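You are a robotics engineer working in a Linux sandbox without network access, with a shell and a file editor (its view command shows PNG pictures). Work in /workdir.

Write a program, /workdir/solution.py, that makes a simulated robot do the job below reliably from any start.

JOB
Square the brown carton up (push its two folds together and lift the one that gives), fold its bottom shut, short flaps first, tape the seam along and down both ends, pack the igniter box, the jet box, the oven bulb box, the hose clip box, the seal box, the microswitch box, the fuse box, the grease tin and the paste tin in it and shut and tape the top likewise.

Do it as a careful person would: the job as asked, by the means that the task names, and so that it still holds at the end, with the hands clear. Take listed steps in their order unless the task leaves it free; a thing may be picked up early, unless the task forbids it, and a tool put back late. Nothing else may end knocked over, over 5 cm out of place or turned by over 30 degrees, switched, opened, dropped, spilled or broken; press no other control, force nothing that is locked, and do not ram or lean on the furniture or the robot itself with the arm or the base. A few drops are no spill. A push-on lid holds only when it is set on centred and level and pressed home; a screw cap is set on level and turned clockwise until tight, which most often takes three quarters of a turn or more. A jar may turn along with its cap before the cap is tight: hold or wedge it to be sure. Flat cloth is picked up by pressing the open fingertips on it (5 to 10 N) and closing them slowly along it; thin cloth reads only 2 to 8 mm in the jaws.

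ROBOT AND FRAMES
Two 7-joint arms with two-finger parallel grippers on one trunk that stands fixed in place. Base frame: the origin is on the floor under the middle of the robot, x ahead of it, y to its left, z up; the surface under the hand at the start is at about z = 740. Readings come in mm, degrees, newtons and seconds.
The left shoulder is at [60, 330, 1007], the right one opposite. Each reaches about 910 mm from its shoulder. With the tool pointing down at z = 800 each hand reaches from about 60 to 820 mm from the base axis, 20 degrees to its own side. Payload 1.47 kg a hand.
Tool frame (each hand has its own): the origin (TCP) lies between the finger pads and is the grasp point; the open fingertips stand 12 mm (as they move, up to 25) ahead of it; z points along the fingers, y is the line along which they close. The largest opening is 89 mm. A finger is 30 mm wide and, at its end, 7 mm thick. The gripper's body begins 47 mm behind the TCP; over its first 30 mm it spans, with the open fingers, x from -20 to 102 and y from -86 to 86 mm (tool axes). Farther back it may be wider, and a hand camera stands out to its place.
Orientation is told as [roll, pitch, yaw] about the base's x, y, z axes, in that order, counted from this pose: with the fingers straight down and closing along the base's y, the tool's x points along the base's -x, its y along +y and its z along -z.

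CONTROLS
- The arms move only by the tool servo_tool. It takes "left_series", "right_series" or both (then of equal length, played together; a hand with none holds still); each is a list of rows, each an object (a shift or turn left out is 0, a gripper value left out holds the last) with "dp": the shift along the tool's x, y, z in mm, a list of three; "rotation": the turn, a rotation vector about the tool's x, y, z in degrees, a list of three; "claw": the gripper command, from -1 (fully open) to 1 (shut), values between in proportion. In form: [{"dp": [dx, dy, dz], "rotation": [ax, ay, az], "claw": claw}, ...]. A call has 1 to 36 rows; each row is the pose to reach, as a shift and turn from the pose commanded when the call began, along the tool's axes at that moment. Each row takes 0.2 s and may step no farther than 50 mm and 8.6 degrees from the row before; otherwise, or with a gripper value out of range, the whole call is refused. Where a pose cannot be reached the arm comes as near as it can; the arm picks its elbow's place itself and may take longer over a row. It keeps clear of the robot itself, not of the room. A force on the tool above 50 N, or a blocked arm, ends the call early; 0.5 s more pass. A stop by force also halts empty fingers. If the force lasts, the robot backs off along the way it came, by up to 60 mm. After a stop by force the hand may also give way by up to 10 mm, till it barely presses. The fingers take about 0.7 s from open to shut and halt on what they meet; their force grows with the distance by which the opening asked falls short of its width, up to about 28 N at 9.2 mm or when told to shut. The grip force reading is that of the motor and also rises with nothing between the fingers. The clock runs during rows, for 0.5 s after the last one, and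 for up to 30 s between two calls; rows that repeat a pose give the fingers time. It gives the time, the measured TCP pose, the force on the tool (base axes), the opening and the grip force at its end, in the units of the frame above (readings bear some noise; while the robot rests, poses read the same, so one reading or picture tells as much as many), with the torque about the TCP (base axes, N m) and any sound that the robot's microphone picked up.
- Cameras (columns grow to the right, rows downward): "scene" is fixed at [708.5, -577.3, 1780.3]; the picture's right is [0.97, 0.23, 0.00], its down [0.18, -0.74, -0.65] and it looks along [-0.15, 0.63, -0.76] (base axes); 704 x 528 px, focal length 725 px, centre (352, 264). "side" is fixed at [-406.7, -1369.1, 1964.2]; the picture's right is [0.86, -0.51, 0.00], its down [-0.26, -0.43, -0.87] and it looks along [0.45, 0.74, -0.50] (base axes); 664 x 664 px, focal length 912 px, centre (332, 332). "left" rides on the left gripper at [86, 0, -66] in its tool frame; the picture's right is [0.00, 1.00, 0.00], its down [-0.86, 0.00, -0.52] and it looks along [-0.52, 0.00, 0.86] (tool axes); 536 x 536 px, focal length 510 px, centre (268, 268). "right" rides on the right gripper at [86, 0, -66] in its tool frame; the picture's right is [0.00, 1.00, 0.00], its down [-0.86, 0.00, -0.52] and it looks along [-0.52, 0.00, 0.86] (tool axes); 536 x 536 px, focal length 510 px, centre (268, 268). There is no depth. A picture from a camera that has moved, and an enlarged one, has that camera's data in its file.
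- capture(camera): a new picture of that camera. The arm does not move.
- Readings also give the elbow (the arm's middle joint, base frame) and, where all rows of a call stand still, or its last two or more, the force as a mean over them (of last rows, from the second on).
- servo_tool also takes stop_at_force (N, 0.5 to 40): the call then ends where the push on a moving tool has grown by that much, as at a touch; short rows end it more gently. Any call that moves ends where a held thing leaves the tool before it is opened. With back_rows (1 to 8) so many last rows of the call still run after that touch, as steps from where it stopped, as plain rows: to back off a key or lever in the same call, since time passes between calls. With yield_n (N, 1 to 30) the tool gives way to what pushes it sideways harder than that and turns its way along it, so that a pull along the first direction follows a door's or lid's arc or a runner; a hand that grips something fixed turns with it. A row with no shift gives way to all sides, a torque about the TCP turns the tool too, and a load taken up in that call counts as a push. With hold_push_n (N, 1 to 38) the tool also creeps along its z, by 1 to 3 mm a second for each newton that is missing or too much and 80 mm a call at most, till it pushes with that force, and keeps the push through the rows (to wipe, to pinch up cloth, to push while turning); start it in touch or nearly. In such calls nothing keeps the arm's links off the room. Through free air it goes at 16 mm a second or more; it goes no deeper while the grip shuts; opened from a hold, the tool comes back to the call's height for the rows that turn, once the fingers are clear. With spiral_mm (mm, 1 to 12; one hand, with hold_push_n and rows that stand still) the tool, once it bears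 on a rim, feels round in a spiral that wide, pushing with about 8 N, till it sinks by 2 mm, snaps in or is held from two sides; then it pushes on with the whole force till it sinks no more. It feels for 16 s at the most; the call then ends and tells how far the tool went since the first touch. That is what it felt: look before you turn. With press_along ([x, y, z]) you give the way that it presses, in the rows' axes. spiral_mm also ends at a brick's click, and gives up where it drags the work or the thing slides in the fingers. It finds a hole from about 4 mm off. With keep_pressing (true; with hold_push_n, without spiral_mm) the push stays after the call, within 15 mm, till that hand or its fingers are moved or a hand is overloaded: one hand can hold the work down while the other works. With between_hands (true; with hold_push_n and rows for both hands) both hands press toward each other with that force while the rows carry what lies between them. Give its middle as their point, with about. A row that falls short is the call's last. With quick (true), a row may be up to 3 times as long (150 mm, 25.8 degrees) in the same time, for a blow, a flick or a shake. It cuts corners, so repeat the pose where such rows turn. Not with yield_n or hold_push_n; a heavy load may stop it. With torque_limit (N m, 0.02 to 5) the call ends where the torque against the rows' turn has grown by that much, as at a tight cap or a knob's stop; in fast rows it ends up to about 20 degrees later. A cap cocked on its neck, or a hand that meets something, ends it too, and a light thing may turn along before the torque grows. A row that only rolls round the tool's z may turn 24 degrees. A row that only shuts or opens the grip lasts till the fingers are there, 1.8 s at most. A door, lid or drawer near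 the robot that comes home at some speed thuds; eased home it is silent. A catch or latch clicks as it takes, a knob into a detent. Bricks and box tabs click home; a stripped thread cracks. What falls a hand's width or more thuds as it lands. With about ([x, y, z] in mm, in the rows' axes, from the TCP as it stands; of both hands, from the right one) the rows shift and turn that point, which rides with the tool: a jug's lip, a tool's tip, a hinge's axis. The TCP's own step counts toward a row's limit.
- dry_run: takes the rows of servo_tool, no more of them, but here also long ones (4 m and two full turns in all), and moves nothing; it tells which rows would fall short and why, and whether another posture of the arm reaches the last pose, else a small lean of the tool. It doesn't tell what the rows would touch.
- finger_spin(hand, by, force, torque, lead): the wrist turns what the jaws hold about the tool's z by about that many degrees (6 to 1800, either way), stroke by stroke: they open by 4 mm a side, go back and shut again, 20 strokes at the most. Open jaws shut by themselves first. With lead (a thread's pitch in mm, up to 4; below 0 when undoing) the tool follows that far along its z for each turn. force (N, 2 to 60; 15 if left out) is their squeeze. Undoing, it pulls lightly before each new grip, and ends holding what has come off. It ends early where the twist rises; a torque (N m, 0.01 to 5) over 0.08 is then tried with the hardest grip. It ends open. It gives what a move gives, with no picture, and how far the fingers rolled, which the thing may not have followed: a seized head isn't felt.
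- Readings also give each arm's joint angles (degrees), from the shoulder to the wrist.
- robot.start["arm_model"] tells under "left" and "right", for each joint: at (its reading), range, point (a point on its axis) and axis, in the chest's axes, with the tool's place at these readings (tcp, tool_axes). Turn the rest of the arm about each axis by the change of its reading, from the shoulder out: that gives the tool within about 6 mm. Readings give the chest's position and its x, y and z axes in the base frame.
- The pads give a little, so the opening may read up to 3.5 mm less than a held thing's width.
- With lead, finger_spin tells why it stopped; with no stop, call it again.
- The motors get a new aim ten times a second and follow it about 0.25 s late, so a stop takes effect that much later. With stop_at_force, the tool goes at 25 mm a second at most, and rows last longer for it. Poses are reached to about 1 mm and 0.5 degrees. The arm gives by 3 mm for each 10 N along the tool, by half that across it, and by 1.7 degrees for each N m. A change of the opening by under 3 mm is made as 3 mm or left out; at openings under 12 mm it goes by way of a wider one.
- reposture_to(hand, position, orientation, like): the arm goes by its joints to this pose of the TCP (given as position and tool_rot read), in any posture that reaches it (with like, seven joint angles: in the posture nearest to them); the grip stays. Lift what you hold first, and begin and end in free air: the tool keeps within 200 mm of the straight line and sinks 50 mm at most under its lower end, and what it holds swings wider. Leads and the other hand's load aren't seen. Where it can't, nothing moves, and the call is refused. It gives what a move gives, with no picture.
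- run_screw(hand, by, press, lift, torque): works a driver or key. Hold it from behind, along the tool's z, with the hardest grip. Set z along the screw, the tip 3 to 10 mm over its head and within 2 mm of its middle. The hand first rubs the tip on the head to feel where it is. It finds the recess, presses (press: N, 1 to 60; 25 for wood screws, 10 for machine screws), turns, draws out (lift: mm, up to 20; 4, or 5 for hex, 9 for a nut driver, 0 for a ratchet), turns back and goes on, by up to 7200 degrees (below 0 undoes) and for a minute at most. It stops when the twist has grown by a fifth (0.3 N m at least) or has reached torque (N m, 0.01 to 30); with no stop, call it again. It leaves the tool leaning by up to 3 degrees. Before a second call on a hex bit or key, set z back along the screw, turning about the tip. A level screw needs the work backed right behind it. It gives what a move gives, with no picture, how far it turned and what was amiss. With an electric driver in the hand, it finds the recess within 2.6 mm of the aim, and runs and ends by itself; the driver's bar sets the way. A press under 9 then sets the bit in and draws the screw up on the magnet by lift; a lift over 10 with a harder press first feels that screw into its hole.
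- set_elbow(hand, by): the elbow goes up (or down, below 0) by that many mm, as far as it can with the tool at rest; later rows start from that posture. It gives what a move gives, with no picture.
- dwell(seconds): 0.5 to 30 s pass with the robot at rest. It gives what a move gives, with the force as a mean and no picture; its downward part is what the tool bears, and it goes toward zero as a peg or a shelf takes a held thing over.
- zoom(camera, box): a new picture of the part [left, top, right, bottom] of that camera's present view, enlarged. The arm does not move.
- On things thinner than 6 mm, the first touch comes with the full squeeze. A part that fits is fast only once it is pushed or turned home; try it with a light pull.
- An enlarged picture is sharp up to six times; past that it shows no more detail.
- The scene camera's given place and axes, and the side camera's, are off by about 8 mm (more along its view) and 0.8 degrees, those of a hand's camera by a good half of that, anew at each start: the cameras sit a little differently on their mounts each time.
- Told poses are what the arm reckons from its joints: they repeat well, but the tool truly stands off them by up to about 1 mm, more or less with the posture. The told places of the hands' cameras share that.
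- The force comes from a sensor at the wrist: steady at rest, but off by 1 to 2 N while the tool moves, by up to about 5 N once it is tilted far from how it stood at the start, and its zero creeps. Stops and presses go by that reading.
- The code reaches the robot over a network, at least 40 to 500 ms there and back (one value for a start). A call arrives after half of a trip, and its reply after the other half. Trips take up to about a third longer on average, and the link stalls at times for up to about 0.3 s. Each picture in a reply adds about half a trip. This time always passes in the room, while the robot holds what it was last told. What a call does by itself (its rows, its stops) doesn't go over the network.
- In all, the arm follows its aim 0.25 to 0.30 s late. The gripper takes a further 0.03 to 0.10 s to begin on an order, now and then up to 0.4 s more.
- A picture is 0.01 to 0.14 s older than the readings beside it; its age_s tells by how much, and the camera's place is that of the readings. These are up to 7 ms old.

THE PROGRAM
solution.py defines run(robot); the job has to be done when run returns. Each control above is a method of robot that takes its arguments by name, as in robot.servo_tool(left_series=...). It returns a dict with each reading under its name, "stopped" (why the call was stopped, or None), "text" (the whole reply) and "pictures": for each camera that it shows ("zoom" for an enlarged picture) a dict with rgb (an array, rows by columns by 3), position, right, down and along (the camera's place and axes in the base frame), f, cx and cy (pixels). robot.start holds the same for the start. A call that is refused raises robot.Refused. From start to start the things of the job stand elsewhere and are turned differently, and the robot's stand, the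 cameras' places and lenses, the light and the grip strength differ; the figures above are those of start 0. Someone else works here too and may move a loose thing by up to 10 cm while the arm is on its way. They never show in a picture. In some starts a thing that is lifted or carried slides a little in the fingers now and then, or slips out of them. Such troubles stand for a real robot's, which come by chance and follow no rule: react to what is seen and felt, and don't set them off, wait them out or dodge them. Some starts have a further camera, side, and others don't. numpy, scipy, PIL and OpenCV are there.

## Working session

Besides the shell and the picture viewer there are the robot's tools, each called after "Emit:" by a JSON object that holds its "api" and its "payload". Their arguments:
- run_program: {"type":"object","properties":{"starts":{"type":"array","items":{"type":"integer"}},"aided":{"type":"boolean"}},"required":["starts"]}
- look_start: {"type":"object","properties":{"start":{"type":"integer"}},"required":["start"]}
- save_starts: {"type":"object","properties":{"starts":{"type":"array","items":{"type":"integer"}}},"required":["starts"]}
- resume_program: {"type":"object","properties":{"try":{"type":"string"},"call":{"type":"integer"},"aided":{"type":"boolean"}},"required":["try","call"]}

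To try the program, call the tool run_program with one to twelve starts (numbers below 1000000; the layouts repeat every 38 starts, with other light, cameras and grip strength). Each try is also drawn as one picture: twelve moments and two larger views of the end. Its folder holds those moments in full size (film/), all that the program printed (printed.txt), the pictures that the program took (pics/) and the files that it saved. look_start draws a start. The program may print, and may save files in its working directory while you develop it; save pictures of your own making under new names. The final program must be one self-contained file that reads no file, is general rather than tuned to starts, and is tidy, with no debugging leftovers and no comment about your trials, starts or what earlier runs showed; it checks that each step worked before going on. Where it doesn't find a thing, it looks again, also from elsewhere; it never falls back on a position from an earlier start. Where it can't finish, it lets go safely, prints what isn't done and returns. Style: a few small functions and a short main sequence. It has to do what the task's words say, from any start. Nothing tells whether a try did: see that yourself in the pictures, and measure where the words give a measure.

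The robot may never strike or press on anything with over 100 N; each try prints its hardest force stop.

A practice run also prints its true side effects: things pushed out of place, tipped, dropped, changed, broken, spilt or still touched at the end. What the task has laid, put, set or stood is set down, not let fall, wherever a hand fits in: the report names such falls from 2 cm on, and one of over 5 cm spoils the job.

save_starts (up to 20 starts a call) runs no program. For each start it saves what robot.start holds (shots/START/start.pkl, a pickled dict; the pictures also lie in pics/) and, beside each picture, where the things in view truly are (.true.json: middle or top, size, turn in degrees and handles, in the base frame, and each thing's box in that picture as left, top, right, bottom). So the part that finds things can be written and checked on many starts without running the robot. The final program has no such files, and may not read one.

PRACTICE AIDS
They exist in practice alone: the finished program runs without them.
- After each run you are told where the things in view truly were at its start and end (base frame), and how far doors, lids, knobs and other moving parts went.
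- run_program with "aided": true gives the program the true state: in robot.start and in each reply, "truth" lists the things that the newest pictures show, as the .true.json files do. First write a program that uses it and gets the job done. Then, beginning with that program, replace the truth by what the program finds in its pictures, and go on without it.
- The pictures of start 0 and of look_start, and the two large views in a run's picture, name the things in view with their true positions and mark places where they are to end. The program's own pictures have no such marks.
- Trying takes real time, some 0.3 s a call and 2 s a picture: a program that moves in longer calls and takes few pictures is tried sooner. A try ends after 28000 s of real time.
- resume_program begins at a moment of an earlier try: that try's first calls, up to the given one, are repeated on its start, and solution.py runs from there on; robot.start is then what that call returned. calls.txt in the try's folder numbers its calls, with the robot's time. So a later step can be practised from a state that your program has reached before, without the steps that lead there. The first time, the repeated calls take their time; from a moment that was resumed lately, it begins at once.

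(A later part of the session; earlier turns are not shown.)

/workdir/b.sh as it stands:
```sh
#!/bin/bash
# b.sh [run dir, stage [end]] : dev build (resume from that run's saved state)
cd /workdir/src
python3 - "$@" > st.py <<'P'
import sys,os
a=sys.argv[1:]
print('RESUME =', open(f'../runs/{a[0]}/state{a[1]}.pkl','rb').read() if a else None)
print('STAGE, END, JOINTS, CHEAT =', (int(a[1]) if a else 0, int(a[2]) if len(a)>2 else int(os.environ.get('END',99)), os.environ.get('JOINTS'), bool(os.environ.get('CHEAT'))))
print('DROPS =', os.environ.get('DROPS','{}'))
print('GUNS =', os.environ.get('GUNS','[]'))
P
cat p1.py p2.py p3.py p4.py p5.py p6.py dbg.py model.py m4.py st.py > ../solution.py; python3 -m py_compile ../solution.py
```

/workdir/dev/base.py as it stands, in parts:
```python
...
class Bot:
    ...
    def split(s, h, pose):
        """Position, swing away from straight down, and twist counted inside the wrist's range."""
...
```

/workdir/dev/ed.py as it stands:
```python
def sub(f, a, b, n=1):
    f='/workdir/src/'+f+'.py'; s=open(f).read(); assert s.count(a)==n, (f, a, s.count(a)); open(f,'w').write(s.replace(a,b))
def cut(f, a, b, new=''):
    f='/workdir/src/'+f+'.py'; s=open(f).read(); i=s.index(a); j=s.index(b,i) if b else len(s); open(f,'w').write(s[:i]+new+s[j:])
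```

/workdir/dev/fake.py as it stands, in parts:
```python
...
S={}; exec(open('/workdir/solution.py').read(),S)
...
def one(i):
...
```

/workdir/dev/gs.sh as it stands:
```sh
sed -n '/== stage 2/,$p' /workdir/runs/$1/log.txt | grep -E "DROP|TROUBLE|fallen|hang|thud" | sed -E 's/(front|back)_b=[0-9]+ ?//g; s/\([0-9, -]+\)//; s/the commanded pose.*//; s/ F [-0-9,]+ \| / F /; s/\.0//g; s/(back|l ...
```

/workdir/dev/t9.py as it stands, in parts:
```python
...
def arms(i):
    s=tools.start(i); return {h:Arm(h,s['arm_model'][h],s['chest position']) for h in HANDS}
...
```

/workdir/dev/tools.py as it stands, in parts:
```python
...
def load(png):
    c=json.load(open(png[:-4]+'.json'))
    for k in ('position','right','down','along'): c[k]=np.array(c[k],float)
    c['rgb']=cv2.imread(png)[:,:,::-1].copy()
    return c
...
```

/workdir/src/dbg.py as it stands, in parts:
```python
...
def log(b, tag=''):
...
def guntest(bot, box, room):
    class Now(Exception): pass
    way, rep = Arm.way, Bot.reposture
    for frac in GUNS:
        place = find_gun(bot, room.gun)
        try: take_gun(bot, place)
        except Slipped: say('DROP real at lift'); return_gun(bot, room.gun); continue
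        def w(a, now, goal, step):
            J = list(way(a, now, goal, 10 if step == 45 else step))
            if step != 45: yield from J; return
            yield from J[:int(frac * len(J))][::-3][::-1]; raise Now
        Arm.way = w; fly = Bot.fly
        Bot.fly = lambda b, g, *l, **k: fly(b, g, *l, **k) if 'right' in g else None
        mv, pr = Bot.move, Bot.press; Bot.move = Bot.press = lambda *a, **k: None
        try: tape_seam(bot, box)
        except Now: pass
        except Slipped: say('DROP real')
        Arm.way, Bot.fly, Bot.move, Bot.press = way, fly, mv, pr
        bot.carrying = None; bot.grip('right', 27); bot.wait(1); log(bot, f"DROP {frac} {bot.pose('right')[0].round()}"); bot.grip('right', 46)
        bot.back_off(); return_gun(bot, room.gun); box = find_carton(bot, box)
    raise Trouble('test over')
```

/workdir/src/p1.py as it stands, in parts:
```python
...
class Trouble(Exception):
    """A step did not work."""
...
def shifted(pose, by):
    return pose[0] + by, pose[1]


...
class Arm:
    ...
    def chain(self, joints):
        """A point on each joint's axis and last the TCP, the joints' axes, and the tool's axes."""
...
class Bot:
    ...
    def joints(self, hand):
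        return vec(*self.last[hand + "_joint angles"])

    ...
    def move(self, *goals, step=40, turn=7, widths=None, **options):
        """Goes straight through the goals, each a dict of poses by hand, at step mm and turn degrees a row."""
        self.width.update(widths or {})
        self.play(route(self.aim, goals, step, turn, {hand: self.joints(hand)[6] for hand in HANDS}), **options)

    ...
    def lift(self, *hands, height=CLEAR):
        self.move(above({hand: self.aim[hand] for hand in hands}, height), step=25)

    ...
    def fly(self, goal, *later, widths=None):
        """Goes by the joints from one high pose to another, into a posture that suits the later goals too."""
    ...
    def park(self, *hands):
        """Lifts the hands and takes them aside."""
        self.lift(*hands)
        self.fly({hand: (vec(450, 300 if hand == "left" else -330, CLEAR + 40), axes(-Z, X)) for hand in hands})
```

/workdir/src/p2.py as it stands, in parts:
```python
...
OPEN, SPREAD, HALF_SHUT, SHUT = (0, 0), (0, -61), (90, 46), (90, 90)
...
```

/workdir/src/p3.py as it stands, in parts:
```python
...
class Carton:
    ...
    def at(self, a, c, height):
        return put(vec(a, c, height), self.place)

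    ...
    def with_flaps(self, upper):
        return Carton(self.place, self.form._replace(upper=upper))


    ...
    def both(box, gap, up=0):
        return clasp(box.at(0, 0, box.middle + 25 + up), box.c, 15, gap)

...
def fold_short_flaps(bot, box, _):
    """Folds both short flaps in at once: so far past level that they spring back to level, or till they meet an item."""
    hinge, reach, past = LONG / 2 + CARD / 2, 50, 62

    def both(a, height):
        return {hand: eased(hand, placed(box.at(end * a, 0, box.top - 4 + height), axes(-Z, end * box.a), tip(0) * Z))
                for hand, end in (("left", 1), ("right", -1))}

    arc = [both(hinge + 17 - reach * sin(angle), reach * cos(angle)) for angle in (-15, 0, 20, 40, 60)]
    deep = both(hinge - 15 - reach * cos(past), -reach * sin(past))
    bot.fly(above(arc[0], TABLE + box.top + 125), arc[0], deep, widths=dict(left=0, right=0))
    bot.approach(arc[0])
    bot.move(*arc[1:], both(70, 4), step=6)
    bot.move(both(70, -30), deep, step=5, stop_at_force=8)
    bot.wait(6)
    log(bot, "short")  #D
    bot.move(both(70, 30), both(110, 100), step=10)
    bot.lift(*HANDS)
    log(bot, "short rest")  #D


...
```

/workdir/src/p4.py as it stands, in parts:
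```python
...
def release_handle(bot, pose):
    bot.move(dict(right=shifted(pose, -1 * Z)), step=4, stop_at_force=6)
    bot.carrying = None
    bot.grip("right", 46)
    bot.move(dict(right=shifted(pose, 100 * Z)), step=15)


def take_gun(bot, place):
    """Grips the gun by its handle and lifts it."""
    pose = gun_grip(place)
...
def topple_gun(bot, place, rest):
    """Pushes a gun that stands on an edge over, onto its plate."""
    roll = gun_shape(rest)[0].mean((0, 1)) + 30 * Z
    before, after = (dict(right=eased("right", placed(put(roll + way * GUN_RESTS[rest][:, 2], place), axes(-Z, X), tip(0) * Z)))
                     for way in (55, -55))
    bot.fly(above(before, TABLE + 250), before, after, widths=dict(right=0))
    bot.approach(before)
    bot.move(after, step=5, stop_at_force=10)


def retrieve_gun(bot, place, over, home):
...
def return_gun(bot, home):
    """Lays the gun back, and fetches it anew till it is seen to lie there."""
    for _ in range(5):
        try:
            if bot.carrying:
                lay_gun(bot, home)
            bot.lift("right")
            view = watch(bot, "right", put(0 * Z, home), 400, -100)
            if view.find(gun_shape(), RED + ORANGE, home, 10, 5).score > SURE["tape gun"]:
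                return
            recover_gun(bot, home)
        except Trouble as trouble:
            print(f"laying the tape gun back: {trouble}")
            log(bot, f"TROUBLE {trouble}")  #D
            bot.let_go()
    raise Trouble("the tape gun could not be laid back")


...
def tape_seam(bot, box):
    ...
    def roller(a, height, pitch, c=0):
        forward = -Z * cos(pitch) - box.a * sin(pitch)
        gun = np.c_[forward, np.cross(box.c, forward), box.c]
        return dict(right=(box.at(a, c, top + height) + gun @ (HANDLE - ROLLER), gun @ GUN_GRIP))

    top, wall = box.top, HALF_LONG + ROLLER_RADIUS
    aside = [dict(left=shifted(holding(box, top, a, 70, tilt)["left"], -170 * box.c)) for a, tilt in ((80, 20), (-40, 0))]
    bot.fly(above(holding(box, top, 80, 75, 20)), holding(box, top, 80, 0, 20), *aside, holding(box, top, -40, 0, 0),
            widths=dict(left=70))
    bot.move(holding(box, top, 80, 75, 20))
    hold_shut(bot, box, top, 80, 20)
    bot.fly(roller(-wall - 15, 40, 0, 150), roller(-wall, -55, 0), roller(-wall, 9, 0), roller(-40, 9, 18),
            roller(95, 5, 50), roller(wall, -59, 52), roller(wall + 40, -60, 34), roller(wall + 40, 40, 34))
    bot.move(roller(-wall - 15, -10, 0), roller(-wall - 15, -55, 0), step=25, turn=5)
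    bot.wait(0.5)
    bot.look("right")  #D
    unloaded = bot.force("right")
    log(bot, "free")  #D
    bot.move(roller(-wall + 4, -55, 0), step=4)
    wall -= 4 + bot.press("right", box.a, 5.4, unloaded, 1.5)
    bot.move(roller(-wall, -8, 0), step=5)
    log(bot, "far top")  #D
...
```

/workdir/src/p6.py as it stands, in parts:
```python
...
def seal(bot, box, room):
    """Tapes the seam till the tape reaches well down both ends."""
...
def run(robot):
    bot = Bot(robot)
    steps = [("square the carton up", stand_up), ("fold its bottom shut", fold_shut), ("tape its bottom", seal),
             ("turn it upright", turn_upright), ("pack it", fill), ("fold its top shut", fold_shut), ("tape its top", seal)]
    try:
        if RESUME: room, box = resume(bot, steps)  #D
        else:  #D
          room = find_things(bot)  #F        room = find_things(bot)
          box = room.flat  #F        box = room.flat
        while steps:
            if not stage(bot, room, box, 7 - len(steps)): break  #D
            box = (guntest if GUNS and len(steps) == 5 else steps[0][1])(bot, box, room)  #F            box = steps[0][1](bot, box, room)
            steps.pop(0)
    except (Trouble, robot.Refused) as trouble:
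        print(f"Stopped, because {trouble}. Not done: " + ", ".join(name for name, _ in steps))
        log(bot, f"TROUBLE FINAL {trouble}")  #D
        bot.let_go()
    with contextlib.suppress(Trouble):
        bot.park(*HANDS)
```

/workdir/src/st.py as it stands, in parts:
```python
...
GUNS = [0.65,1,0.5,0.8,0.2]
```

Emit:
{"api": "run_program", "payload": {"starts": [44,46,51,65], "aided": true}}

```text
start 44: the program ran to its end; ended at 1280 s after 490 calls; force stops 0; side effects: none; picture: runs/063_start44/film.png
truly, at the start (base frame, mm): brown carton middle [582.0, 98.0, 742.0], turned -94.0 degrees; igniter box middle [619.0, 369.0, 758.0], turned 161.0 degrees; brown carton inside top [538.0, 101.0, 818.0], turned -94.0 degrees; jet box middle [532.0, 282.0, 754.0], turned 12.0 degrees; oven bulb box middle [879.0, 381.0, 757.0], turned 74.0 degrees; hose clip box middle [609.0, 271.0, 756.0], turned 24.0 degrees; seal box middle [796.0, 102.0, 753.0], turned 130.0 degrees; microswitch box middle [694.0, 337.0, 755.0], turned 66.0 degrees; fuse box middle [778.0, 360.0, 752.0], turned -87.0 degrees; grease tin middle [828.0, 282.0, 756.0], turned -124.0 degrees; paste tin middle [710.0, 251.0, 756.0], turned 174.0 degrees; brown carton back bottom flap middle [484.0, -46.0, 751.0], turned to 0.0 degrees (shut 90.0, open 0.0); brown carton right bottom flap middle [485.0, -81.0, 744.0], turned to -0.0 degrees (shut 90.0, open 0.0); brown carton back wall middle [572.0, -52.0, 751.0], turned to 178.0 degrees (shut 90.0, open 0.0); brown carton front bottom flap middle [494.0, 104.0, 742.0], turned to 0.0 degrees (shut 90.0, open 0.0); brown carton right wall middle [570.0, -87.0, 744.0], turned to 2.0 degrees (shut 90.0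, open 0.0)
truly, at the end (base frame, mm): brown carton middle [561.0, 54.0, 866.0], turned 165.0 degrees; igniter box middle [619.0, 369.0, 758.0], turned 161.0 degrees; brown carton inside top [542.0, -21.0, 911.0], turned 165.0 degrees; jet box middle [532.0, 282.0, 754.0], turned 12.0 degrees; oven bulb box middle [879.0, 381.0, 757.0], turned 74.0 degrees; hose clip box middle [609.0, 273.0, 756.0], turned 23.0 degrees; seal box middle [796.0, 102.0, 753.0], turned 130.0 degrees; microswitch box middle [694.0, 337.0, 755.0], turned 66.0 degrees; fuse box middle [778.0, 360.0, 752.0], turned -87.0 degrees; grease tin middle [828.0, 282.0, 756.0], turned -124.0 degrees; paste tin middle [710.0, 251.0, 756.0], turned 174.0 degrees; brown carton back bottom flap middle [528.0, -67.0, 942.0], turned to 49.0 degrees (shut 90.0, open 0.0); brown carton front bottom flap middle [554.0, 27.0, 943.0], turned to 47.0 degrees (shut 90.0, open 0.0); brown carton back wall middle [521.0, -95.0, 866.0], turned to 90.7 degrees (shut 90.0, open 0.0); brown carton right bottom flap middle [470.0, -2.0, 914.0], turned to 89.5 degrees (shut 90.0, open 0.0); brown carton right wall middle [433.0, 8.0, 866.0], turned to 89.3 degrees (shut 90.0, open 0.0)
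truly, parts that move: brown carton back bottom flap turns from 90 (shut) to 0 (open) degrees: 0 at the start, 0 to 87.8 on the way, 49 at the end; brown carton right bottom flap turns from 90 (shut) to 0 (open) degrees: -0 at the start, -0 to 150 on the way, 89.5 at the end; brown carton back wall turns from 90 (shut) to 0 (open) degrees: 178 at the start, 67.3 to 178 on the way, 90.7 at the end; brown carton front bottom flap turns from 90 (shut) to 0 (open) degrees: 0 at the start, 0 to 84.9 on the way, 47 at the end; brown carton right wall turns from 90 (shut) to 0 (open) degrees: 2 at the start, 2 to 135 on the way, 89.3 at the end; brown carton left bottom flap turns from 90 (shut) to 0 (open) degrees: 0 at the start, 0 to 149 on the way, 89 at the end; brown carton left wall turns from 90 (shut) to 0 (open) degrees: 2 at the start, 2 to 135 on the way, 89.3 at the end; brown carton left top flap turns from 90 (shut) to 0 (open) degrees: 0 at the start, 0 to 0 on the way, 0 at the end
laying the tape gun back: the hand did not close on the gun's handle
laying the tape gun back: something was in the hand's way
laying the tape gun back: the right hand could not reach its goal
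laying the tape gun back: the fallen gun was not found
Stopped, because the tape gun could not be laid back. Not done: tape its bottom, turn it upright, pack it, fold its top shut, tape its top

start 46: the program ran to its end; ended at 306 s after 147 calls; force stops 3, the hardest at 57 N; side effects: none; picture: runs/063_start46/film.png
truly, at the start (base frame, mm): brown carton middle [625.0, 150.0, 742.0], turned -89.0 degrees; igniter box middle [510.0, 376.0, 758.0], turned -47.0 degrees; brown carton inside top [580.0, 149.0, 818.0], turned -89.0 degrees; jet box middle [510.0, 297.0, 754.0], turned -86.0 degrees; oven bulb box middle [613.0, 376.0, 757.0], turned -161.0 degrees; hose clip box middle [698.0, 380.0, 756.0], turned 94.0 degrees; seal box middle [863.0, 378.0, 753.0], turned -11.0 degrees; microswitch box middle [691.0, 312.0, 755.0], turned 81.0 degrees; fuse box middle [825.0, 213.0, 752.0], turned -162.0 degrees; grease tin middle [778.0, 328.0, 756.0], turned -175.0 degrees; paste tin middle [824.0, 141.0, 756.0], turned -85.0 degrees; brown carton back bottom flap middle [539.0, -2.0, 751.0], turned to 0.0 degrees (shut 90.0, open 0.0); brown carton right bottom flap middle [543.0, -37.0, 744.0], turned to -0.0 degrees (shut 90.0, open 0.0); brown carton back wall middle [627.0, 0.0, 751.0], turned to 178.0 degrees (shut 90.0, open 0.0); brown carton right wall middle [628.0, -35.0, 744.0], turned to 2.0 degrees (shut 90.0, open 0.0); brown carton front bottom flap middle [536.0, 148.0, 742.0], turned to 0.0 degrees (shut 90.0, open 0.0)
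truly, at the end (base frame, mm): brown carton middle [620.0, 116.0, 866.0], turned 171.0 degrees; igniter box middle [510.0, 376.0, 758.0], turned -47.0 degrees; brown carton inside top [608.0, 40.0, 911.0], turned 171.0 degrees; jet box middle [510.0, 297.0, 754.0], turned -86.0 degrees; oven bulb box middle [613.0, 376.0, 757.0], turned -161.0 degrees; hose clip box middle [698.0, 380.0, 756.0], turned 94.0 degrees; seal box middle [863.0, 378.0, 753.0], turned -11.0 degrees; microswitch box middle [691.0, 312.0, 755.0], turned 81.0 degrees; fuse box middle [825.0, 213.0, 752.0], turned -162.0 degrees; grease tin middle [778.0, 328.0, 756.0], turned -175.0 degrees; paste tin middle [824.0, 141.0, 756.0], turned -85.0 degrees; brown carton front bottom flap middle [620.0, 115.0, 955.0], turned to 1.4 degrees (shut 90.0, open 0.0); brown carton right bottom flap middle [527.0, 53.0, 937.0], turned to 51.6 degrees (shut 90.0, open 0.0); brown carton right wall middle [497.0, 58.0, 866.0], turned to 89.7 degrees (shut 90.0, open 0.0); brown carton back bottom flap middle [595.0, -35.0, 955.0], turned to 1.4 degrees (shut 90.0, open 0.0); brown carton right top flap middle [497.0, 58.0, 782.0], turned to 0.0 degrees (shut 90.0, open 0.0)
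truly, parts that move: brown carton back bottom flap turns from 90 (shut) to 0 (open) degrees: 0 at the start, -0.2 to 4 on the way, 1.4 at the end; brown carton right bottom flap turns from 90 (shut) to 0 (open) degrees: -0 at the start, -0 to 91 on the way, 51.6 at the end; brown carton back wall turns from 90 (shut) to 0 (open) degrees: 178 at the start, 67.3 to 178 on the way, 90.3 at the end; brown carton right wall turns from 90 (shut) to 0 (open) degrees: 2 at the start, 2 to 135 on the way, 89.7 at the end; brown carton front bottom flap turns from 90 (shut) to 0 (open) degrees: 0 at the start, 0 to 3.8 on the way, 1.4 at the end; brown carton left bottom flap turns from 90 (shut) to 0 (open) degrees: 0 at the start, 0 to 90 on the way, 48.8 at the end; brown carton left wall turns from 90 (shut) to 0 (open) degrees: 2 at the start, 2 to 135 on the way, 89.6 at the end; brown carton left top flap turns from 90 (shut) to 0 (open) degrees: 0 at the start, 0 to 0.1 on the way, 0.1 at the end
fold_long_flaps: stopped in row 14 (right hand): the force on the tool passed its limit at 57 N (the readings are from after the stop); the commanded pose is now the measured one
fold_long_flaps: stopped in row 15 (right hand): the force on the tool passed its limit at 56 N (the readings are from after the stop); the commanded pose is now the measured one
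fold_long_flaps: stopped in row 15 (right hand): the force on the tool passed its limit at 55 N (the readings are from after the stop); the commanded pose is now the measured one
Stopped, because the carton did not take the form that it should have. Not done: fold its bottom shut, tape its bottom, turn it upright, pack it, fold its top shut, tape its top

start 51: the program ran to its end; ended at 631 s after 239 calls; force stops 0; side effects: none; picture: runs/063_start51/film.png
truly, at the start (base frame, mm): brown carton middle [514.0, 50.0, 742.0], turned -73.0 degrees; igniter box middle [411.0, 352.0, 758.0], turned -129.0 degrees; brown carton inside top [472.0, 37.0, 818.0], turned -73.0 degrees; jet box middle [683.0, 301.0, 754.0], turned 154.0 degrees; oven bulb box middle [495.0, 399.0, 757.0], turned 70.0 degrees; hose clip box middle [808.0, 221.0, 756.0], turned 70.0 degrees; seal box middle [508.0, 314.0, 753.0], turned -11.0 degrees; microswitch box middle [609.0, 356.0, 755.0], turned 170.0 degrees; fuse box middle [534.0, 242.0, 752.0], turned -79.0 degrees; grease tin middle [662.0, 215.0, 756.0], turned 41.0 degrees; paste tin middle [829.0, 327.0, 756.0], turned 125.0 degrees; brown carton front bottom flap middle [430.0, 24.0, 742.0], turned to 0.0 degrees (shut 90.0, open 0.0); brown carton left bottom flap middle [423.0, 58.0, 748.0], turned to 0.0 degrees (shut 90.0, open 0.0); brown carton back bottom flap middle [474.0, -119.0, 751.0], turned to 0.0 degrees (shut 90.0, open 0.0); brown carton left wall middle [504.0, 84.0, 748.0], turned to 2.0 degrees (shut 90.0, open 0.0); brown carton back wall middle [559.0, -93.0, 751.0], turned to 178.0 degrees (shut 90.0, open 0.0)
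truly, at the end (base frame, mm): brown carton middle [521.0, -5.0, 866.0], turned 151.0 degrees; igniter box middle [411.0, 352.0, 758.0], turned -129.0 degrees; brown carton inside top [483.0, -72.0, 911.0], turned 151.0 degrees; jet box middle [683.0, 301.0, 754.0], turned 154.0 degrees; oven bulb box middle [495.0, 399.0, 757.0], turned 70.0 degrees; hose clip box middle [808.0, 221.0, 756.0], turned 70.0 degrees; seal box middle [508.0, 314.0, 753.0], turned -11.0 degrees; microswitch box middle [609.0, 356.0, 755.0], turned 170.0 degrees; fuse box middle [534.0, 242.0, 752.0], turned -79.0 degrees; grease tin middle [662.0, 215.0, 756.0], turned 41.0 degrees; paste tin middle [829.0, 327.0, 756.0], turned 125.0 degrees; brown carton back bottom flap middle [464.0, -115.0, 942.0], turned to 50.2 degrees (shut 90.0, open 0.0); brown carton back wall middle [449.0, -141.0, 866.0], turned to 88.7 degrees (shut 90.0, open 0.0); brown carton left bottom flap middle [549.0, -109.0, 914.0], turned to 89.5 degrees (shut 90.0, open 0.0); brown carton left wall middle [583.0, -127.0, 866.0], turned to 91.3 degrees (shut 90.0, open 0.0); brown carton front bottom flap middle [507.0, -30.0, 942.0], turned to 48.4 degrees (shut 90.0, open 0.0)
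truly, parts that move: brown carton front bottom flap turns from 90 (shut) to 0 (open) degrees: 0 at the start, 0 to 87.1 on the way, 48.4 at the end; brown carton left bottom flap turns from 90 (shut) to 0 (open) degrees: 0 at the start, 0 to 150.1 on the way, 89.5 at the end; brown carton back bottom flap turns from 90 (shut) to 0 (open) degrees: 0 at the start, 0 to 89.5 on the way, 50.2 at the end; brown carton left wall turns from 90 (shut) to 0 (open) degrees: 2 at the start, 2 to 135 on the way, 91.3 at the end; brown carton back wall turns from 90 (shut) to 0 (open) degrees: 178 at the start, 47.9 to 178 on the way, 88.7 at the end; brown carton right bottom flap turns from 90 (shut) to 0 (open) degrees: -0 at the start, -0 to 149.8 on the way, 89.3 at the end; brown carton right top flap turns from 90 (shut) to 0 (open) degrees: -0 at the start, -0 to -0 on the way, -0 at the end; brown carton left top flap turns from 90 (shut) to 0 (open) degrees: 0 at the start, 0 to 0 on the way, -0 at the end
laying the tape gun back: something was in the hand's way
laying the tape gun back: something was in the hand's way
laying the tape gun back: something was in the hand's way
laying the tape gun back: the hand did not close on the gun's handle
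laying the tape gun back: something was in the hand's way
Stopped, because the tape gun could not be laid back. Not done: tape its bottom, turn it upright, pack it, fold its top shut, tape its top

start 65: the program ran to its end; ended at 449 s after 198 calls; force stops 0; side effects: none; picture: runs/063_start65/film.png
truly, at the start (base frame, mm): brown carton middle [469.0, 228.0, 742.0], turned -85.0 degrees; igniter box middle [525.0, 425.0, 758.0], turned 139.0 degrees; brown carton inside top [424.0, 224.0, 818.0], turned -85.0 degrees; jet box middle [411.0, 525.0, 754.0], turned -14.0 degrees; oven bulb box middle [437.0, 411.0, 757.0], turned -71.0 degrees; hose clip box middle [713.0, 266.0, 756.0], turned 137.0 degrees; seal box middle [665.0, 343.0, 753.0], turned 167.0 degrees; microswitch box middle [609.0, 461.0, 755.0], turned 143.0 degrees; fuse box middle [711.0, 510.0, 752.0], turned 90.0 degrees; grease tin middle [801.0, 484.0, 756.0], turned 150.0 degrees; paste tin middle [729.0, 441.0, 756.0], turned 85.0 degrees; brown carton back wall middle [483.0, 79.0, 751.0], turned to 178.0 degrees (shut 90.0, open 0.0); brown carton right wall middle [486.0, 44.0, 744.0], turned to 2.0 degrees (shut 90.0, open 0.0); brown carton back bottom flap middle [395.0, 70.0, 751.0], turned to 0.0 degrees (shut 90.0, open 0.0); brown carton right bottom flap middle [402.0, 36.0, 744.0], turned to -0.0 degrees (shut 90.0, open 0.0); brown carton back top flap middle [571.0, 87.0, 751.0], turned to 0.0 degrees (shut 90.0, open 0.0)
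truly, at the end (base frame, mm): brown carton middle [423.0, 237.0, 866.0], turned 165.0 degrees; igniter box middle [525.0, 425.0, 758.0], turned 139.0 degrees; brown carton inside top [403.0, 163.0, 911.0], turned 165.0 degrees; jet box middle [411.0, 525.0, 754.0], turned -14.0 degrees; oven bulb box middle [437.0, 411.0, 757.0], turned -71.0 degrees; hose clip box middle [713.0, 266.0, 756.0], turned 137.0 degrees; seal box middle [665.0, 343.0, 753.0], turned 167.0 degrees; microswitch box middle [609.0, 461.0, 755.0], turned 143.0 degrees; fuse box middle [711.0, 510.0, 752.0], turned 90.0 degrees; grease tin middle [801.0, 484.0, 756.0], turned 150.0 degrees; paste tin middle [729.0, 441.0, 756.0], turned 85.0 degrees; brown carton left bottom flap middle [472.0, 147.0, 914.0], turned to 88.9 degrees (shut 90.0, open 0.0); brown carton left wall middle [508.0, 135.0, 866.0], turned to 87.4 degrees (shut 90.0, open 0.0); brown carton front bottom flap middle [416.0, 210.0, 942.0], turned to 49.1 degrees (shut 90.0, open 0.0); brown carton back bottom flap middle [385.0, 119.0, 942.0], turned to 49.5 degrees (shut 90.0, open 0.0); brown carton left top flap middle [508.0, 135.0, 782.0], turned to 0.0 degrees (shut 90.0, open 0.0)
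truly, parts that move: brown carton back wall turns from 90 (shut) to 0 (open) degrees: 178 at the start, 76.9 to 178 on the way, 89.1 at the end; brown carton right wall turns from 90 (shut) to 0 (open) degrees: 2 at the start, 2 to 135 on the way, 87.9 at the end; brown carton back bottom flap turns from 90 (shut) to 0 (open) degrees: 0 at the start, 0 to 85.7 on the way, 49.5 at the end; brown carton right bottom flap turns from 90 (shut) to 0 (open) degrees: -0 at the start, -0 to 151.6 on the way, 90.4 at the end; brown carton back top flap turns from 90 (shut) to 0 (open) degrees: 0 at the start, -0.2 to 0.6 on the way, -0.2 at the end; brown carton left wall turns from 90 (shut) to 0 (open) degrees: 2 at the start, 2 to 135 on the way, 87.4 at the end; brown carton left bottom flap turns from 90 (shut) to 0 (open) degrees: 0 at the start, 0 to 149.4 on the way, 88.9 at the end; brown carton left top flap turns from 90 (shut) to 0 (open) degrees: 0 at the start, 0 to 0 on the way, 0 at the end
laying the tape gun back: stopped in row 26 (right hand): the arm was blocked (forearm on something outside); the commanded pose is now the measured one
laying the tape gun back: the right hand could not reach its goal
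laying the tape gun back: the right hand could not reach its goal
laying the tape gun back: the right hand could not reach its goal
laying the tape gun back: the right hand could not reach its goal
Stopped, because the tape gun could not be laid back. Not done: tape its bottom, turn it upright, pack it, fold its top shut, tape its top
```

```bash
cd /workdir; for r in $(ls runs | tail -4); do echo == $r; bash dev/gs.sh $r | grep -v hang | head -36; done
```

```text
== 063_start44
#270 DROP 0.65 [ 667. -304. 1054.] F -1,0,-4 
   see 16 fallen gun  0.81 [ 849. -232.  -61.]
   see 17 fallen gun  0.82 err -1.2 -1.7 1.1
#337 TROUBLE the hand did not close on the gun's handle F -0,0,-0  
   see 19 fallen gun  0.83 [ 859. -221.  -56.]
   see 20 fallen gun  0.84 err 0.5 -0.4 -0.5
#405 TROUBLE something was in the hand's way F -0,0,1   stopped in row 10 (right hand): the force on the tool 
   see 22 fallen gun  0.82 [ 859. -222.  -56.]
   see 23 fallen gun  0.80 err 0.9 0.3 0.9
#550 SOUND F -1,-1,-0  heard: thud
#552 DROP 1 [ 669. -211. 1156.] F -2,-1,-0 
   see 30 fallen gun  0.76 [ 819. -215.   90.]
   see 31 fallen gun  0.74 err -1.5 1.4 -0.8
#677 DROP 0.5 [ 658. -312. 1042.] F -1,1,-4 
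   see 38 fallen gun  0.85 [ 747. -273.  -82.]
   see 39 fallen gun  0.72 err -0.3 -0.9 0.2
#817 DROP 0.8 [ 677. -263. 1097.] F -1,0,-0 
#820 SOUND F -1,0,-0  heard: thud
   see 46 fallen gun  0.62 [ 831. -194. -101.]
   see 47 fallen gun  0.66 [ 914. -229. -160.]
   see 48 fallen gun  0.91 err -7.5 25 -0.4
   see 50 fallen gun  0.64 [ 826. -223. -114.]
   see 51 fallen gun  0.52 [ 787. -412. -165.]
   see 52 fallen gun  0.53 [ 756. -370. -177.]
   see 53 fallen gun  0.67 [ 855. -130. -114.]
   see 54 fallen gun  0.68 err -64.3 103.6 -75.3
   see 56 fallen gun  0.69 [ 801. -225. -103.]
   see 57 fallen gun  0.61 err -92.8 13.2 -88.7
   see 58 fallen gun  0.53 err -97.2 59.1 -62.9
   see 59 fallen gun  0.43 [ 843. -191.  -89.]
   see 60 fallen gun  0.70 [ 805. -223. -102.]
   see 62 fallen gun  0.68 [ 911. -236.  155.]
   see 63 fallen gun  0.79 err -2.6 -1.5 -1.5
#1196 TROUBLE the right hand could not reach its goal F -5,0,2  right hand out of reach, approached as far as 
   see 65 fallen gun  0.67 [ 801. -223. -103.]
   see 66 fallen gun  0.60 err -94.5 13.9 -89.6
== 063_start46
== 063_start51
#278 DROP 0.65 [ 595. -157. 1136.] F 0,-0,0 
#281 SOUND F 0,0,0    heard: thud
   see 16 fallen gun  0.91 [752. -80. -92.]
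   see 17 fallen gun  0.70 err -1.6 -5.3 0.9
#341 TROUBLE something was in the hand's way F -1,0,-0   stopped in row 8 (right hand): the force on the tool 
   see 19 fallen gun  0.90 [752. -79. -92.]
   see 20 fallen gun  0.69 err -1.6 -4.5 0.8
#407 TROUBLE something was in the hand's way F -1,0,1   stopped in row 8 (right hand): the force on the tool c
   see 22 fallen gun  0.83 [752. -80. -92.]
   see 23 fallen gun  0.68 err -1.5 -5.1 0.9
#475 TROUBLE something was in the hand's way F -1,1,2   stopped in row 9 (right hand): the force on the tool c
   see 25 fallen gun  0.91 [752. -81. -92.]
   see 26 fallen gun  0.70 err -1.6 -4.9 0.6
#546 TROUBLE the hand did not close on the gun's handle F 0,0,0  ERR-r[0, 1, 8]/1 
   see 28 fallen gun  0.91 [752. -82. -91.]
   see 29 fallen gun  0.68 err -1.2 -4.9 1.1
#613 TROUBLE something was in the hand's way F -0,1,1   stopped in row 10 (right hand): the force on the tool 
#618 TROUBLE FINAL the tape gun could not be laid back F -0,0,-1 
== 063_start65
#281 SOUND F -0,0,0  heard: thud
#282 DROP 0.65 [ 596.  -62. 1028.] F 0,0,0 
   see 16 fallen gun  0.76 [ 719.   81. -100.]
   see 17 fallen gun  0.60 err -1.2 1.3 0.3
   see 18 fallen gun  0.64 [736.  82. -97.]
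   see 19 fallen gun  0.50 [738.  87. -97.]
   see 20 fallen gun  0.79 [736.  82. -95.]
#360 TROUBLE stopped in row 26 (right hand): the arm was blocked (forearm on something outside); 
   see 22 fallen gun  0.77 [743.  86. -97.]
   see 23 fallen gun  0.72 err -3.4 0.6 0.4
#428 TROUBLE the right hand could not reach its goal F 0,0,0   right hand out of reach, approached as far as t
#433 TROUBLE the right hand could not reach its goal F 0,0,0   right hand out of reach, approached as far as t
#437 TROUBLE the right hand could not reach its goal F -0,0,0   right hand out of reach, approached as far as 
#442 TROUBLE the right hand could not reach its goal F 0,-0,-0   right hand out of reach, approached as far as
#445 TROUBLE FINAL the tape gun could not be laid back F 0,0,0   right hand out of reach, approached as far as
```

```bash
cd /workdir; sed -n '/== stage 1/,$p' runs/063_start46/log.txt | cut -c1-190 | head -12; echo; grep -h -E "^#[0-9]+ short F" runs/05[5-9]*/log.txt runs/06*/log.txt | cut -c1-100 | head -40
```

```text
== stage 1 at 167.2
#196 short F 1,-1,4 | -0,1,2  (601, 103, 866, 164, 90)
#200 short rest F 0,0,0 | 0,0,-0 left_b=49 right_b=52 (600, 102, 866, 164, 90)
   see 10 carton ((89, 0), (0, 0)) 0.99 err -0.4 -1.4 1.0
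   see 10 carton ((0, 0), (0, 0)) 0.89 err 0.9 -1.8 1.0
#231 STOP F 1,2,1 | -0,-3,0 back_b=4 front_b=4 right_b=52 left_b=49 ERR-l[1, -15, 3]/4 ERR-r[23, 27, 1]/2 (609, 107, 866, 165, 90) stops so far: 1, the hardest at 57 N stopped in row 14 (rig
#231 TROUBLE stopped in row 14 (right hand): the force on the tool passed its limit at 57 N (the readings are from after the stop); the commanded pose is now the measured one F 1,2,1 | -0,-3
   see 11 carton ((90, 46), (0, 0)) 0.90 err 0.1 0.4 -0.1
   see 11 carton ((89, 0), (0, 0)) 1.01 err -0.1 -0.8 1.1
#258 STOP F 1,2,1 | -0,-3,1 back_b=4 front_b=4 right_b=52 left_b=49 ERR-l[3, -17, 3]/3 ERR-r[22, 26, 2]/2 (616, 112, 866, 168, 90) stops so far: 2, the hardest at 57 N stopped in row 15 (rig
#258 TROUBLE stopped in row 15 (right hand): the force on the tool passed its limit at 56 N (the readings are from after the stop); the commanded pose is now the measured one F 1,2,1 | -0,-3
   see 12 carton ((90, 46), (0, 0)) 0.90 err -1.1 0.1 -0.3

#1338 short F 0,0,5 | 0,0,5 right_t=93 left_t=99 (498, 205, 792, -6, 90)
#1339 short F 1,0,5 | -1,0,5 right_t=94 left_t=99 (498, 205, 792, -6, 90)
#182 short F 2,0,2 | -2,0,2 right_b=152 left_b=150 (544, 44, 866, 165, 90)
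#979 short F 4,-0,2 | -2,2,2 right_t=141 left_t=140 (492, 47, 792, -5, 90)
#200 short F 1,0,3 | -2,0,3 left_b=150 right_b=150 (563, 5, 866, 165, 90)
#1088 short F 4,-0,1 | -2,2,2 right_t=141 left_t=137 (520, 5, 792, -5, 90)
#203 short F 2,-0,3 | -2,0,3 left_b=150 right_b=150 (562, 74, 866, 165, 90)
#1471 short F 4,0,1 | -1,1,2 left_t=133 right_t=141 (506, 77, 792, -5, 90)
#186 short F 1,-1,3 | -2,1,3 left_b=150 right_b=150 (562, 183, 866, 165, 90)
#937 short F 1,-0,3 | -2,1,3 left_t=152 right_t=148 (491, 185, 792, -5, 90)
#184 short F 1,-1,3 | -2,2,2 left_b=152 right_b=148 (561, -2, 866, 165, 90)
#914 short F 3,-0,1 | -2,2,3 right_t=141 left_t=133 (546, -2, 792, -5, 90)
#182 short F 2,-0,3 | -1,1,2 right_b=151 left_b=151 right_wall=87 left_wall=87 back_wall=93 (564, 86
#906 short F 4,-0,1 | -2,0,3 left_t=136 right_t=140 left_wall=87 (546, 87, 792, -6, 90)
#195 short F 2,-1,3 | -2,1,3 right_b=150 left_b=149 (601, 104, 866, 165, 90)
#1154 short F 3,-0,2 | -3,1,2 left_t=135 right_t=141 (586, 106, 792, -6, 90)
#1086 short F 4,-0,0 | -1,1,3 right_t=142 left_t=139 (520, 5, 792, -5, 90)
#266 short F 1,-0,3 | -1,1,3 left_b=151 right_b=149 (563, 6, 866, 165, 90) stops so far: 1, the hard
#234 short F 1,-1,3 | -2,1,3 right_b=151 left_b=149 (562, 182, 866, 164, 90)
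#209 short F 2,-0,2 | -2,0,2 left_b=150 right_b=150 (560, 56, 866, 165, 90)
#208 short F 2,-1,3 | -2,0,3 left_b=150 right_b=150 (596, 104, 866, 165, 90)
#189 short F 2,-0,3 | -2,1,2 right_b=150 left_b=149 (559, 55, 866, 165, 90)
#196 short F 1,-1,4 | -0,1,2  (601, 103, 866, 164, 90)
#194 short F 2,-0,3 | -1,0,3 left_b=150 right_b=150 (560, 7, 866, 165, 90)
#199 short F 2,-0,3 | -2,1,3 right_b=152 left_b=149 (561, 185, 866, 165, 90)
```

```bash
cd /workdir/dev; python3 - <<'E'
from per import *
for run in ('063_start46','060_start8'):
    f=open(f'/workdir/runs/{run}/rec.pkl','rb'); t0=[float(l.split()[4]) for l in open(f'/workdir/runs/{run}/log.txt') if l.startswith('== stage 1')][0]
    while True:
        try: h,j0,aim,path,j1,el,st,t=pickle.load(f)
        except EOFError: break
        if t0+10<t<t0+34: print(run[4:],h[0],round(t,1),aim[0],len(path),path[-1][0],j1.__class__(np.round(j1)) if 0 else np.round(j1),(st or '')[:70])
E
sed -n '1,/== stage 1/p' ../runs/063_start46/log.txt | tail -8 | cut -c1-160
```

```text
start46 l 180.9 [ 439.9   65.5 1043.8] 1 [ 439.9   65.5 1043.8] [  21.   -4.   13.  108.    1.   75. -161.] 
start46 r 180.9 [ 706.8  -12.9 1043.3] 1 [ 706.8  -12.9 1043.3] [25. 41.  2. 52. -2. 71. 42.] 
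start46 l 184.0 [ 439.9   65.5 1043.8] 12 [439.9  65.5 987.6] [  22.   -2.   13.  116.    0.   66. -161.] 
start46 r 184.0 [ 706.8  -12.9 1043.3] 12 [708.7 -12.  987.1] [25. 46.  2. 50. -1. 72. 42.] 
start46 l 188.1 [439.9  65.5 987.6] 17 [509.1  46.5 943.3] [  21.   13.   12.  105.   -3.   62. -161.] 
start46 r 188.1 [708.7 -12.  987.1] 17 [644.1   9.3 943.3] [29. 46.  2. 53. -2. 81. 46.] 
start46 l 189.6 [509.1  46.5 943.3] 10 [505.9  47.4 895.2] [  21.   14.   13.  105.   -3.   62. -161.] stopped in row 4 (right hand): the force on the tool changed by as muc
start46 r 189.6 [644.1   9.3 943.3] 10 [647.3   8.5 895.2] [29. 47.  2. 54. -2. 80. 46.] stopped in row 4 (right hand): the force on the tool changed by as muc
start46 l 199.6 [510.5  46.  938.9] 13 [ 470.5   57.1 1039.3] [  20.    2.   14.  103.   -1.   75. -161.] 
start46 r 199.6 [643.7  10.3 939.4] 13 [ 678.1   -3.7 1038.8] [26. 40.  2. 52. -1. 76. 44.] 
start46 l 200.4 [ 470.5   57.1 1039.3] 1 [ 470.5   57.1 1045. ] [  20.    2.   14.  102.   -0.   76. -161.] 
start46 r 200.4 [ 678.1   -3.7 1038.8] 1 [ 678.1   -3.7 1045. ] [27. 41.  2. 50. -1. 78. 44.] 
start8 l 191.0 [ 437.9   66.6 1043.8] 1 [ 437.9   66.6 1043.8] [  21.   -4.   13.  108.    1.   75. -161.] 
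start8 r 191.0 [ 705.4   -9.7 1043.3] 1 [ 705.4   -9.7 1043.3] [25. 40.  3. 52. -2. 70. 42.] 
start8 l 194.2 [ 437.9   66.6 1043.8] 12 [437.9  66.6 987.6] [  21.   -2.   13.  116.    1.   66. -161.] 
start8 r 194.2 [ 705.4   -9.7 1043.3] 12 [707.2  -8.8 987.1] [25. 46.  3. 50. -2. 72. 42.] 
start8 l 198.5 [437.9  66.6 987.6] 17 [507.2  48.1 943.3] [  21.   13.   13.  105.   -3.   62. -161.] 
start8 r 198.5 [707.2  -8.8 987.1] 17 [642.5  12.  943.3] [29. 46.  3. 53. -2. 80. 46.] 
start8 l 201.2 [507.2  48.1 943.3] 10 [504.   49.  895.2] [  21.   15.   13.  110.   -4.   55. -160.] 
start8 r 201.2 [642.5  12.  943.3] 10 [645.7  11.1 895.2] [29. 47.  3. 59. -2. 74. 46.] 
#121 rolled F 0,9,-0 | -0,-9,-1  ERR-l[1, 6, -1]/0 ERR-r[2, -6, -1]/0 (579, 107, 879, 180, 90)
#122 down F -1,9,3 | 1,-9,3  ERR-r[2, -6, 2]/0 (578, 106, 866, -180, 90)
   see 8 carton ((0, 0), (0, 0)) 1.11 err -1.1 -1.8 0.3
   see 8 carton ((0, 0), (0, 0)) 0.78 err -6.7 -16.8 -2.0
#155 shifted F 3,8,-0 | -2,-8,-1  ERR-l[3, 7, 1]/1 (600, 105, 872, 165, 91)
   see 9 carton ((0, 0), (0, 0)) 1.09 err -0.9 -1.4 0.4
   see 9 carton ((0, 0), (0, 0)) 1.09 err -0.9 -1.1 0.1
== stage 1 at 167.2
```

```bash
cd /workdir/dev && python3 - <<'E'
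from ed import *
sub('p3','''    bot.move(both(70, -30), deep, step=5, stop_at_force=8)
''','''    bot.move(both(70, -30), deep, step=5, stop_at_force=8 if box.form.lower == SHUT else 35)
''')
sub('p4','''    bot.move(dict(right=shifted(pose, 100 * Z)), step=15)


def take_gun''','''    bot.move(dict(right=shifted(pose, 100 * Z)), step=15)
    bot.lift("right")


def take_gun''')
sub('p4','''    bot.move(after, step=5, stop_at_force=10)
''','''    bot.move(after, step=5, stop_at_force=10)
    bot.lift("right")
''')
sub('p4','''            bot.lift("right")
            view =''','''            view =''')
sub('p4','''    bot.fly(roller(-wall - 15, 40, 0, 150), roller(-wall, -55, 0),''','''    beside = roller(-10, 70 - top, 0, 200), roller(-wall - 15, 10, 0, 130)
    bot.fly(*beside, roller(-wall, -55, 0),''')
sub('p4','''    bot.move(roller(-wall - 15, -10, 0), roller(-wall - 15, -55, 0), step=25, turn=5)''','''    bot.move(beside[1], roller(-wall - 15, -10, 0), roller(-wall - 15, -55, 0), step=25, turn=5)''')
sub('p1','''        self.lift(*hands)
        self.fly(''','''        with contextlib.suppress(Trouble):
            self.lift(*hands)
        self.fly(''')
E
sed -n 50,57p fake.py | cut -c1-420; sed -n 89,94p fake.py | cut -c1-200; cd ..; ./b.sh; cd dev; OMP_NUM_THREADS=1 python3 fake.py | grep -E "gun|tape|Error|line" | cut -c1-200
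```

```text
    def who(s):
        f=sys._getframe(1); fr=[]
        while f: fr.append((f.f_code.co_name,f.f_lineno)); f=f.f_back
        names=[n for n,l in fr]; w=[n for n in names if n not in SKIP][0]
        return w+(str(STAGE[0]) if w in ('tumble','find_carton','work','shift','tape_seam') else ''),names
    def report(s,h):
        p,R=s.pose[h]; s.state[h+'_position']=p; s.state[h+'_tool_rot']=Rot.from_matrix(R@S['DOWN']).as_euler('xyz',degrees=True)
        s.state[h+'_joint angles']=list(s.q[h]); s.state[h+'_elbow']=list(s.arm[h].fk(s.q[h])[2][3]); s.state[h+'_grip_width']=s.w[h]+4 if h=='left' else 22
class FV:
    def __init__(s,bot,hand): s.pose=bot.pose(hand)
    def find(s,shape,colour,guess,reach,swing): return S['Match'](1.2,NOW['gun'] if len(shape)==4 else NOW['flat'] if STAGE[0]<0 else guess)
    centre=0
    def project(s,P):
        d=(P-s.pose[0])@s.pose[1]-S['LENS']; return 510*np.array([d[1],d@[-.857,0,-.516]])/(d@S['SIGHT'])
take_gun r  q4[4] 168@13,168@11,167@17
tape_seam2 r  lim[2] -0@10,-1@14
lay_gun/fly r  wall[5] 25@19,17@33,12@13
lay_gun r  q4[8] 169@24,169@1,169@18 err[1] 12@20
tape_seam6 r  q4[1] 167@24 lim[4] -0@27,-1@16,-1@10 wall[5] 20@19,17@33,12@13
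```

```bash
cd /workdir/dev && cat > gc.py <<'E'
"""clearance of the carried gun from table and carton in flights"""
import sys; sys.argv=sys.argv[:1]
import fake,numpy as np
from fake import S
from multiprocessing import Pool
PTS=np.concatenate([p.reshape(-1,3) for p in S['gun_shape']()])-S['HANDLE']-S['GUN_HEIGHT']*S['Z']
BOX=[None]; OUT=[]
_t=S['tape']
def tape(bot,box,*a): BOX[0]=box; return _t(bot,box,*a)
S['tape']=tape
_r=S['Bot'].reposture
def rep(b,hand,pose,joints):
    q0=b.joints(hand); _r(b,hand,pose,joints)
    if b.carrying==hand=='right':
        box=BOX[0]
        for q in np.linspace(q0,b.joints(hand),8):
            P,_,T=b.arms[hand].chain(q); W=P[7]+PTS@(T@S['GUN_GRIP'].T).T; L=(W-box.at(0,0,0))@S['turned'](S['Z'],box.place[2])
            OUT.append((L[:,2].min(),np.max([abs(L[:,0])-114,abs(L[:,1])-79,L[:,2]-box.top-52],0).min(),W[:,0].mean()))
S['Bot'].reposture=rep
S['fill']=lambda bot,box,room:box.with_flaps(S['SPREAD'])
def job(i):
    OUT.clear(); fake.one(i); o=np.array(OUT) if OUT else np.zeros((1,3))
    return f'{i}:{o[:,0].min():.0f}/{o[:,1].min():.0f}/{o[:,2].max():.0f}'
print('layout: table/carton/max x',*Pool(2).map(job,range(38)))
E
mv gc.py gcl.py; OMP_NUM_THREADS=1 python3 gcl.py | tail -1
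```

```text
layout: table/carton/max x 0:39/61/635 1:51/30/618 2:0/0/0 3:51/30/612 4:0/0/0 5:38/54/653 6:31/51/664 7:41/49/668 8:49/38/755 9:58/39/578 10:50/33/674 11:58/26/673 12:39/47/728 13:40/62/631 14:41/58/675 15:37/65/627 16:41/49/668 17:41/65/621 18:44/35/609 19:51/38/609 20:28/49/709 21:58/17/691 22:40/64/627 23:58/17/692 24:58/27/622 25:40/65/623 26:42/40/651 27:42/33/691 28:0/0/0 29:33/44/700 30:41/44/714 31:45/49/708 32:58/33/579 33:31/53/654 34:0/0/0 35:39/63/629 36:40/65/623 37:42/43/681
```

```bash
cd /workdir && python3 - <<'E'
s=open('src/dbg.py').read()
s=s.replace("    raise Trouble('test over')","    return seal(bot, box, room)")
open('src/dbg.py','w').write(s)
E
GUNS='[0.6,1]' ./b.sh
```

```text
(no output)
```

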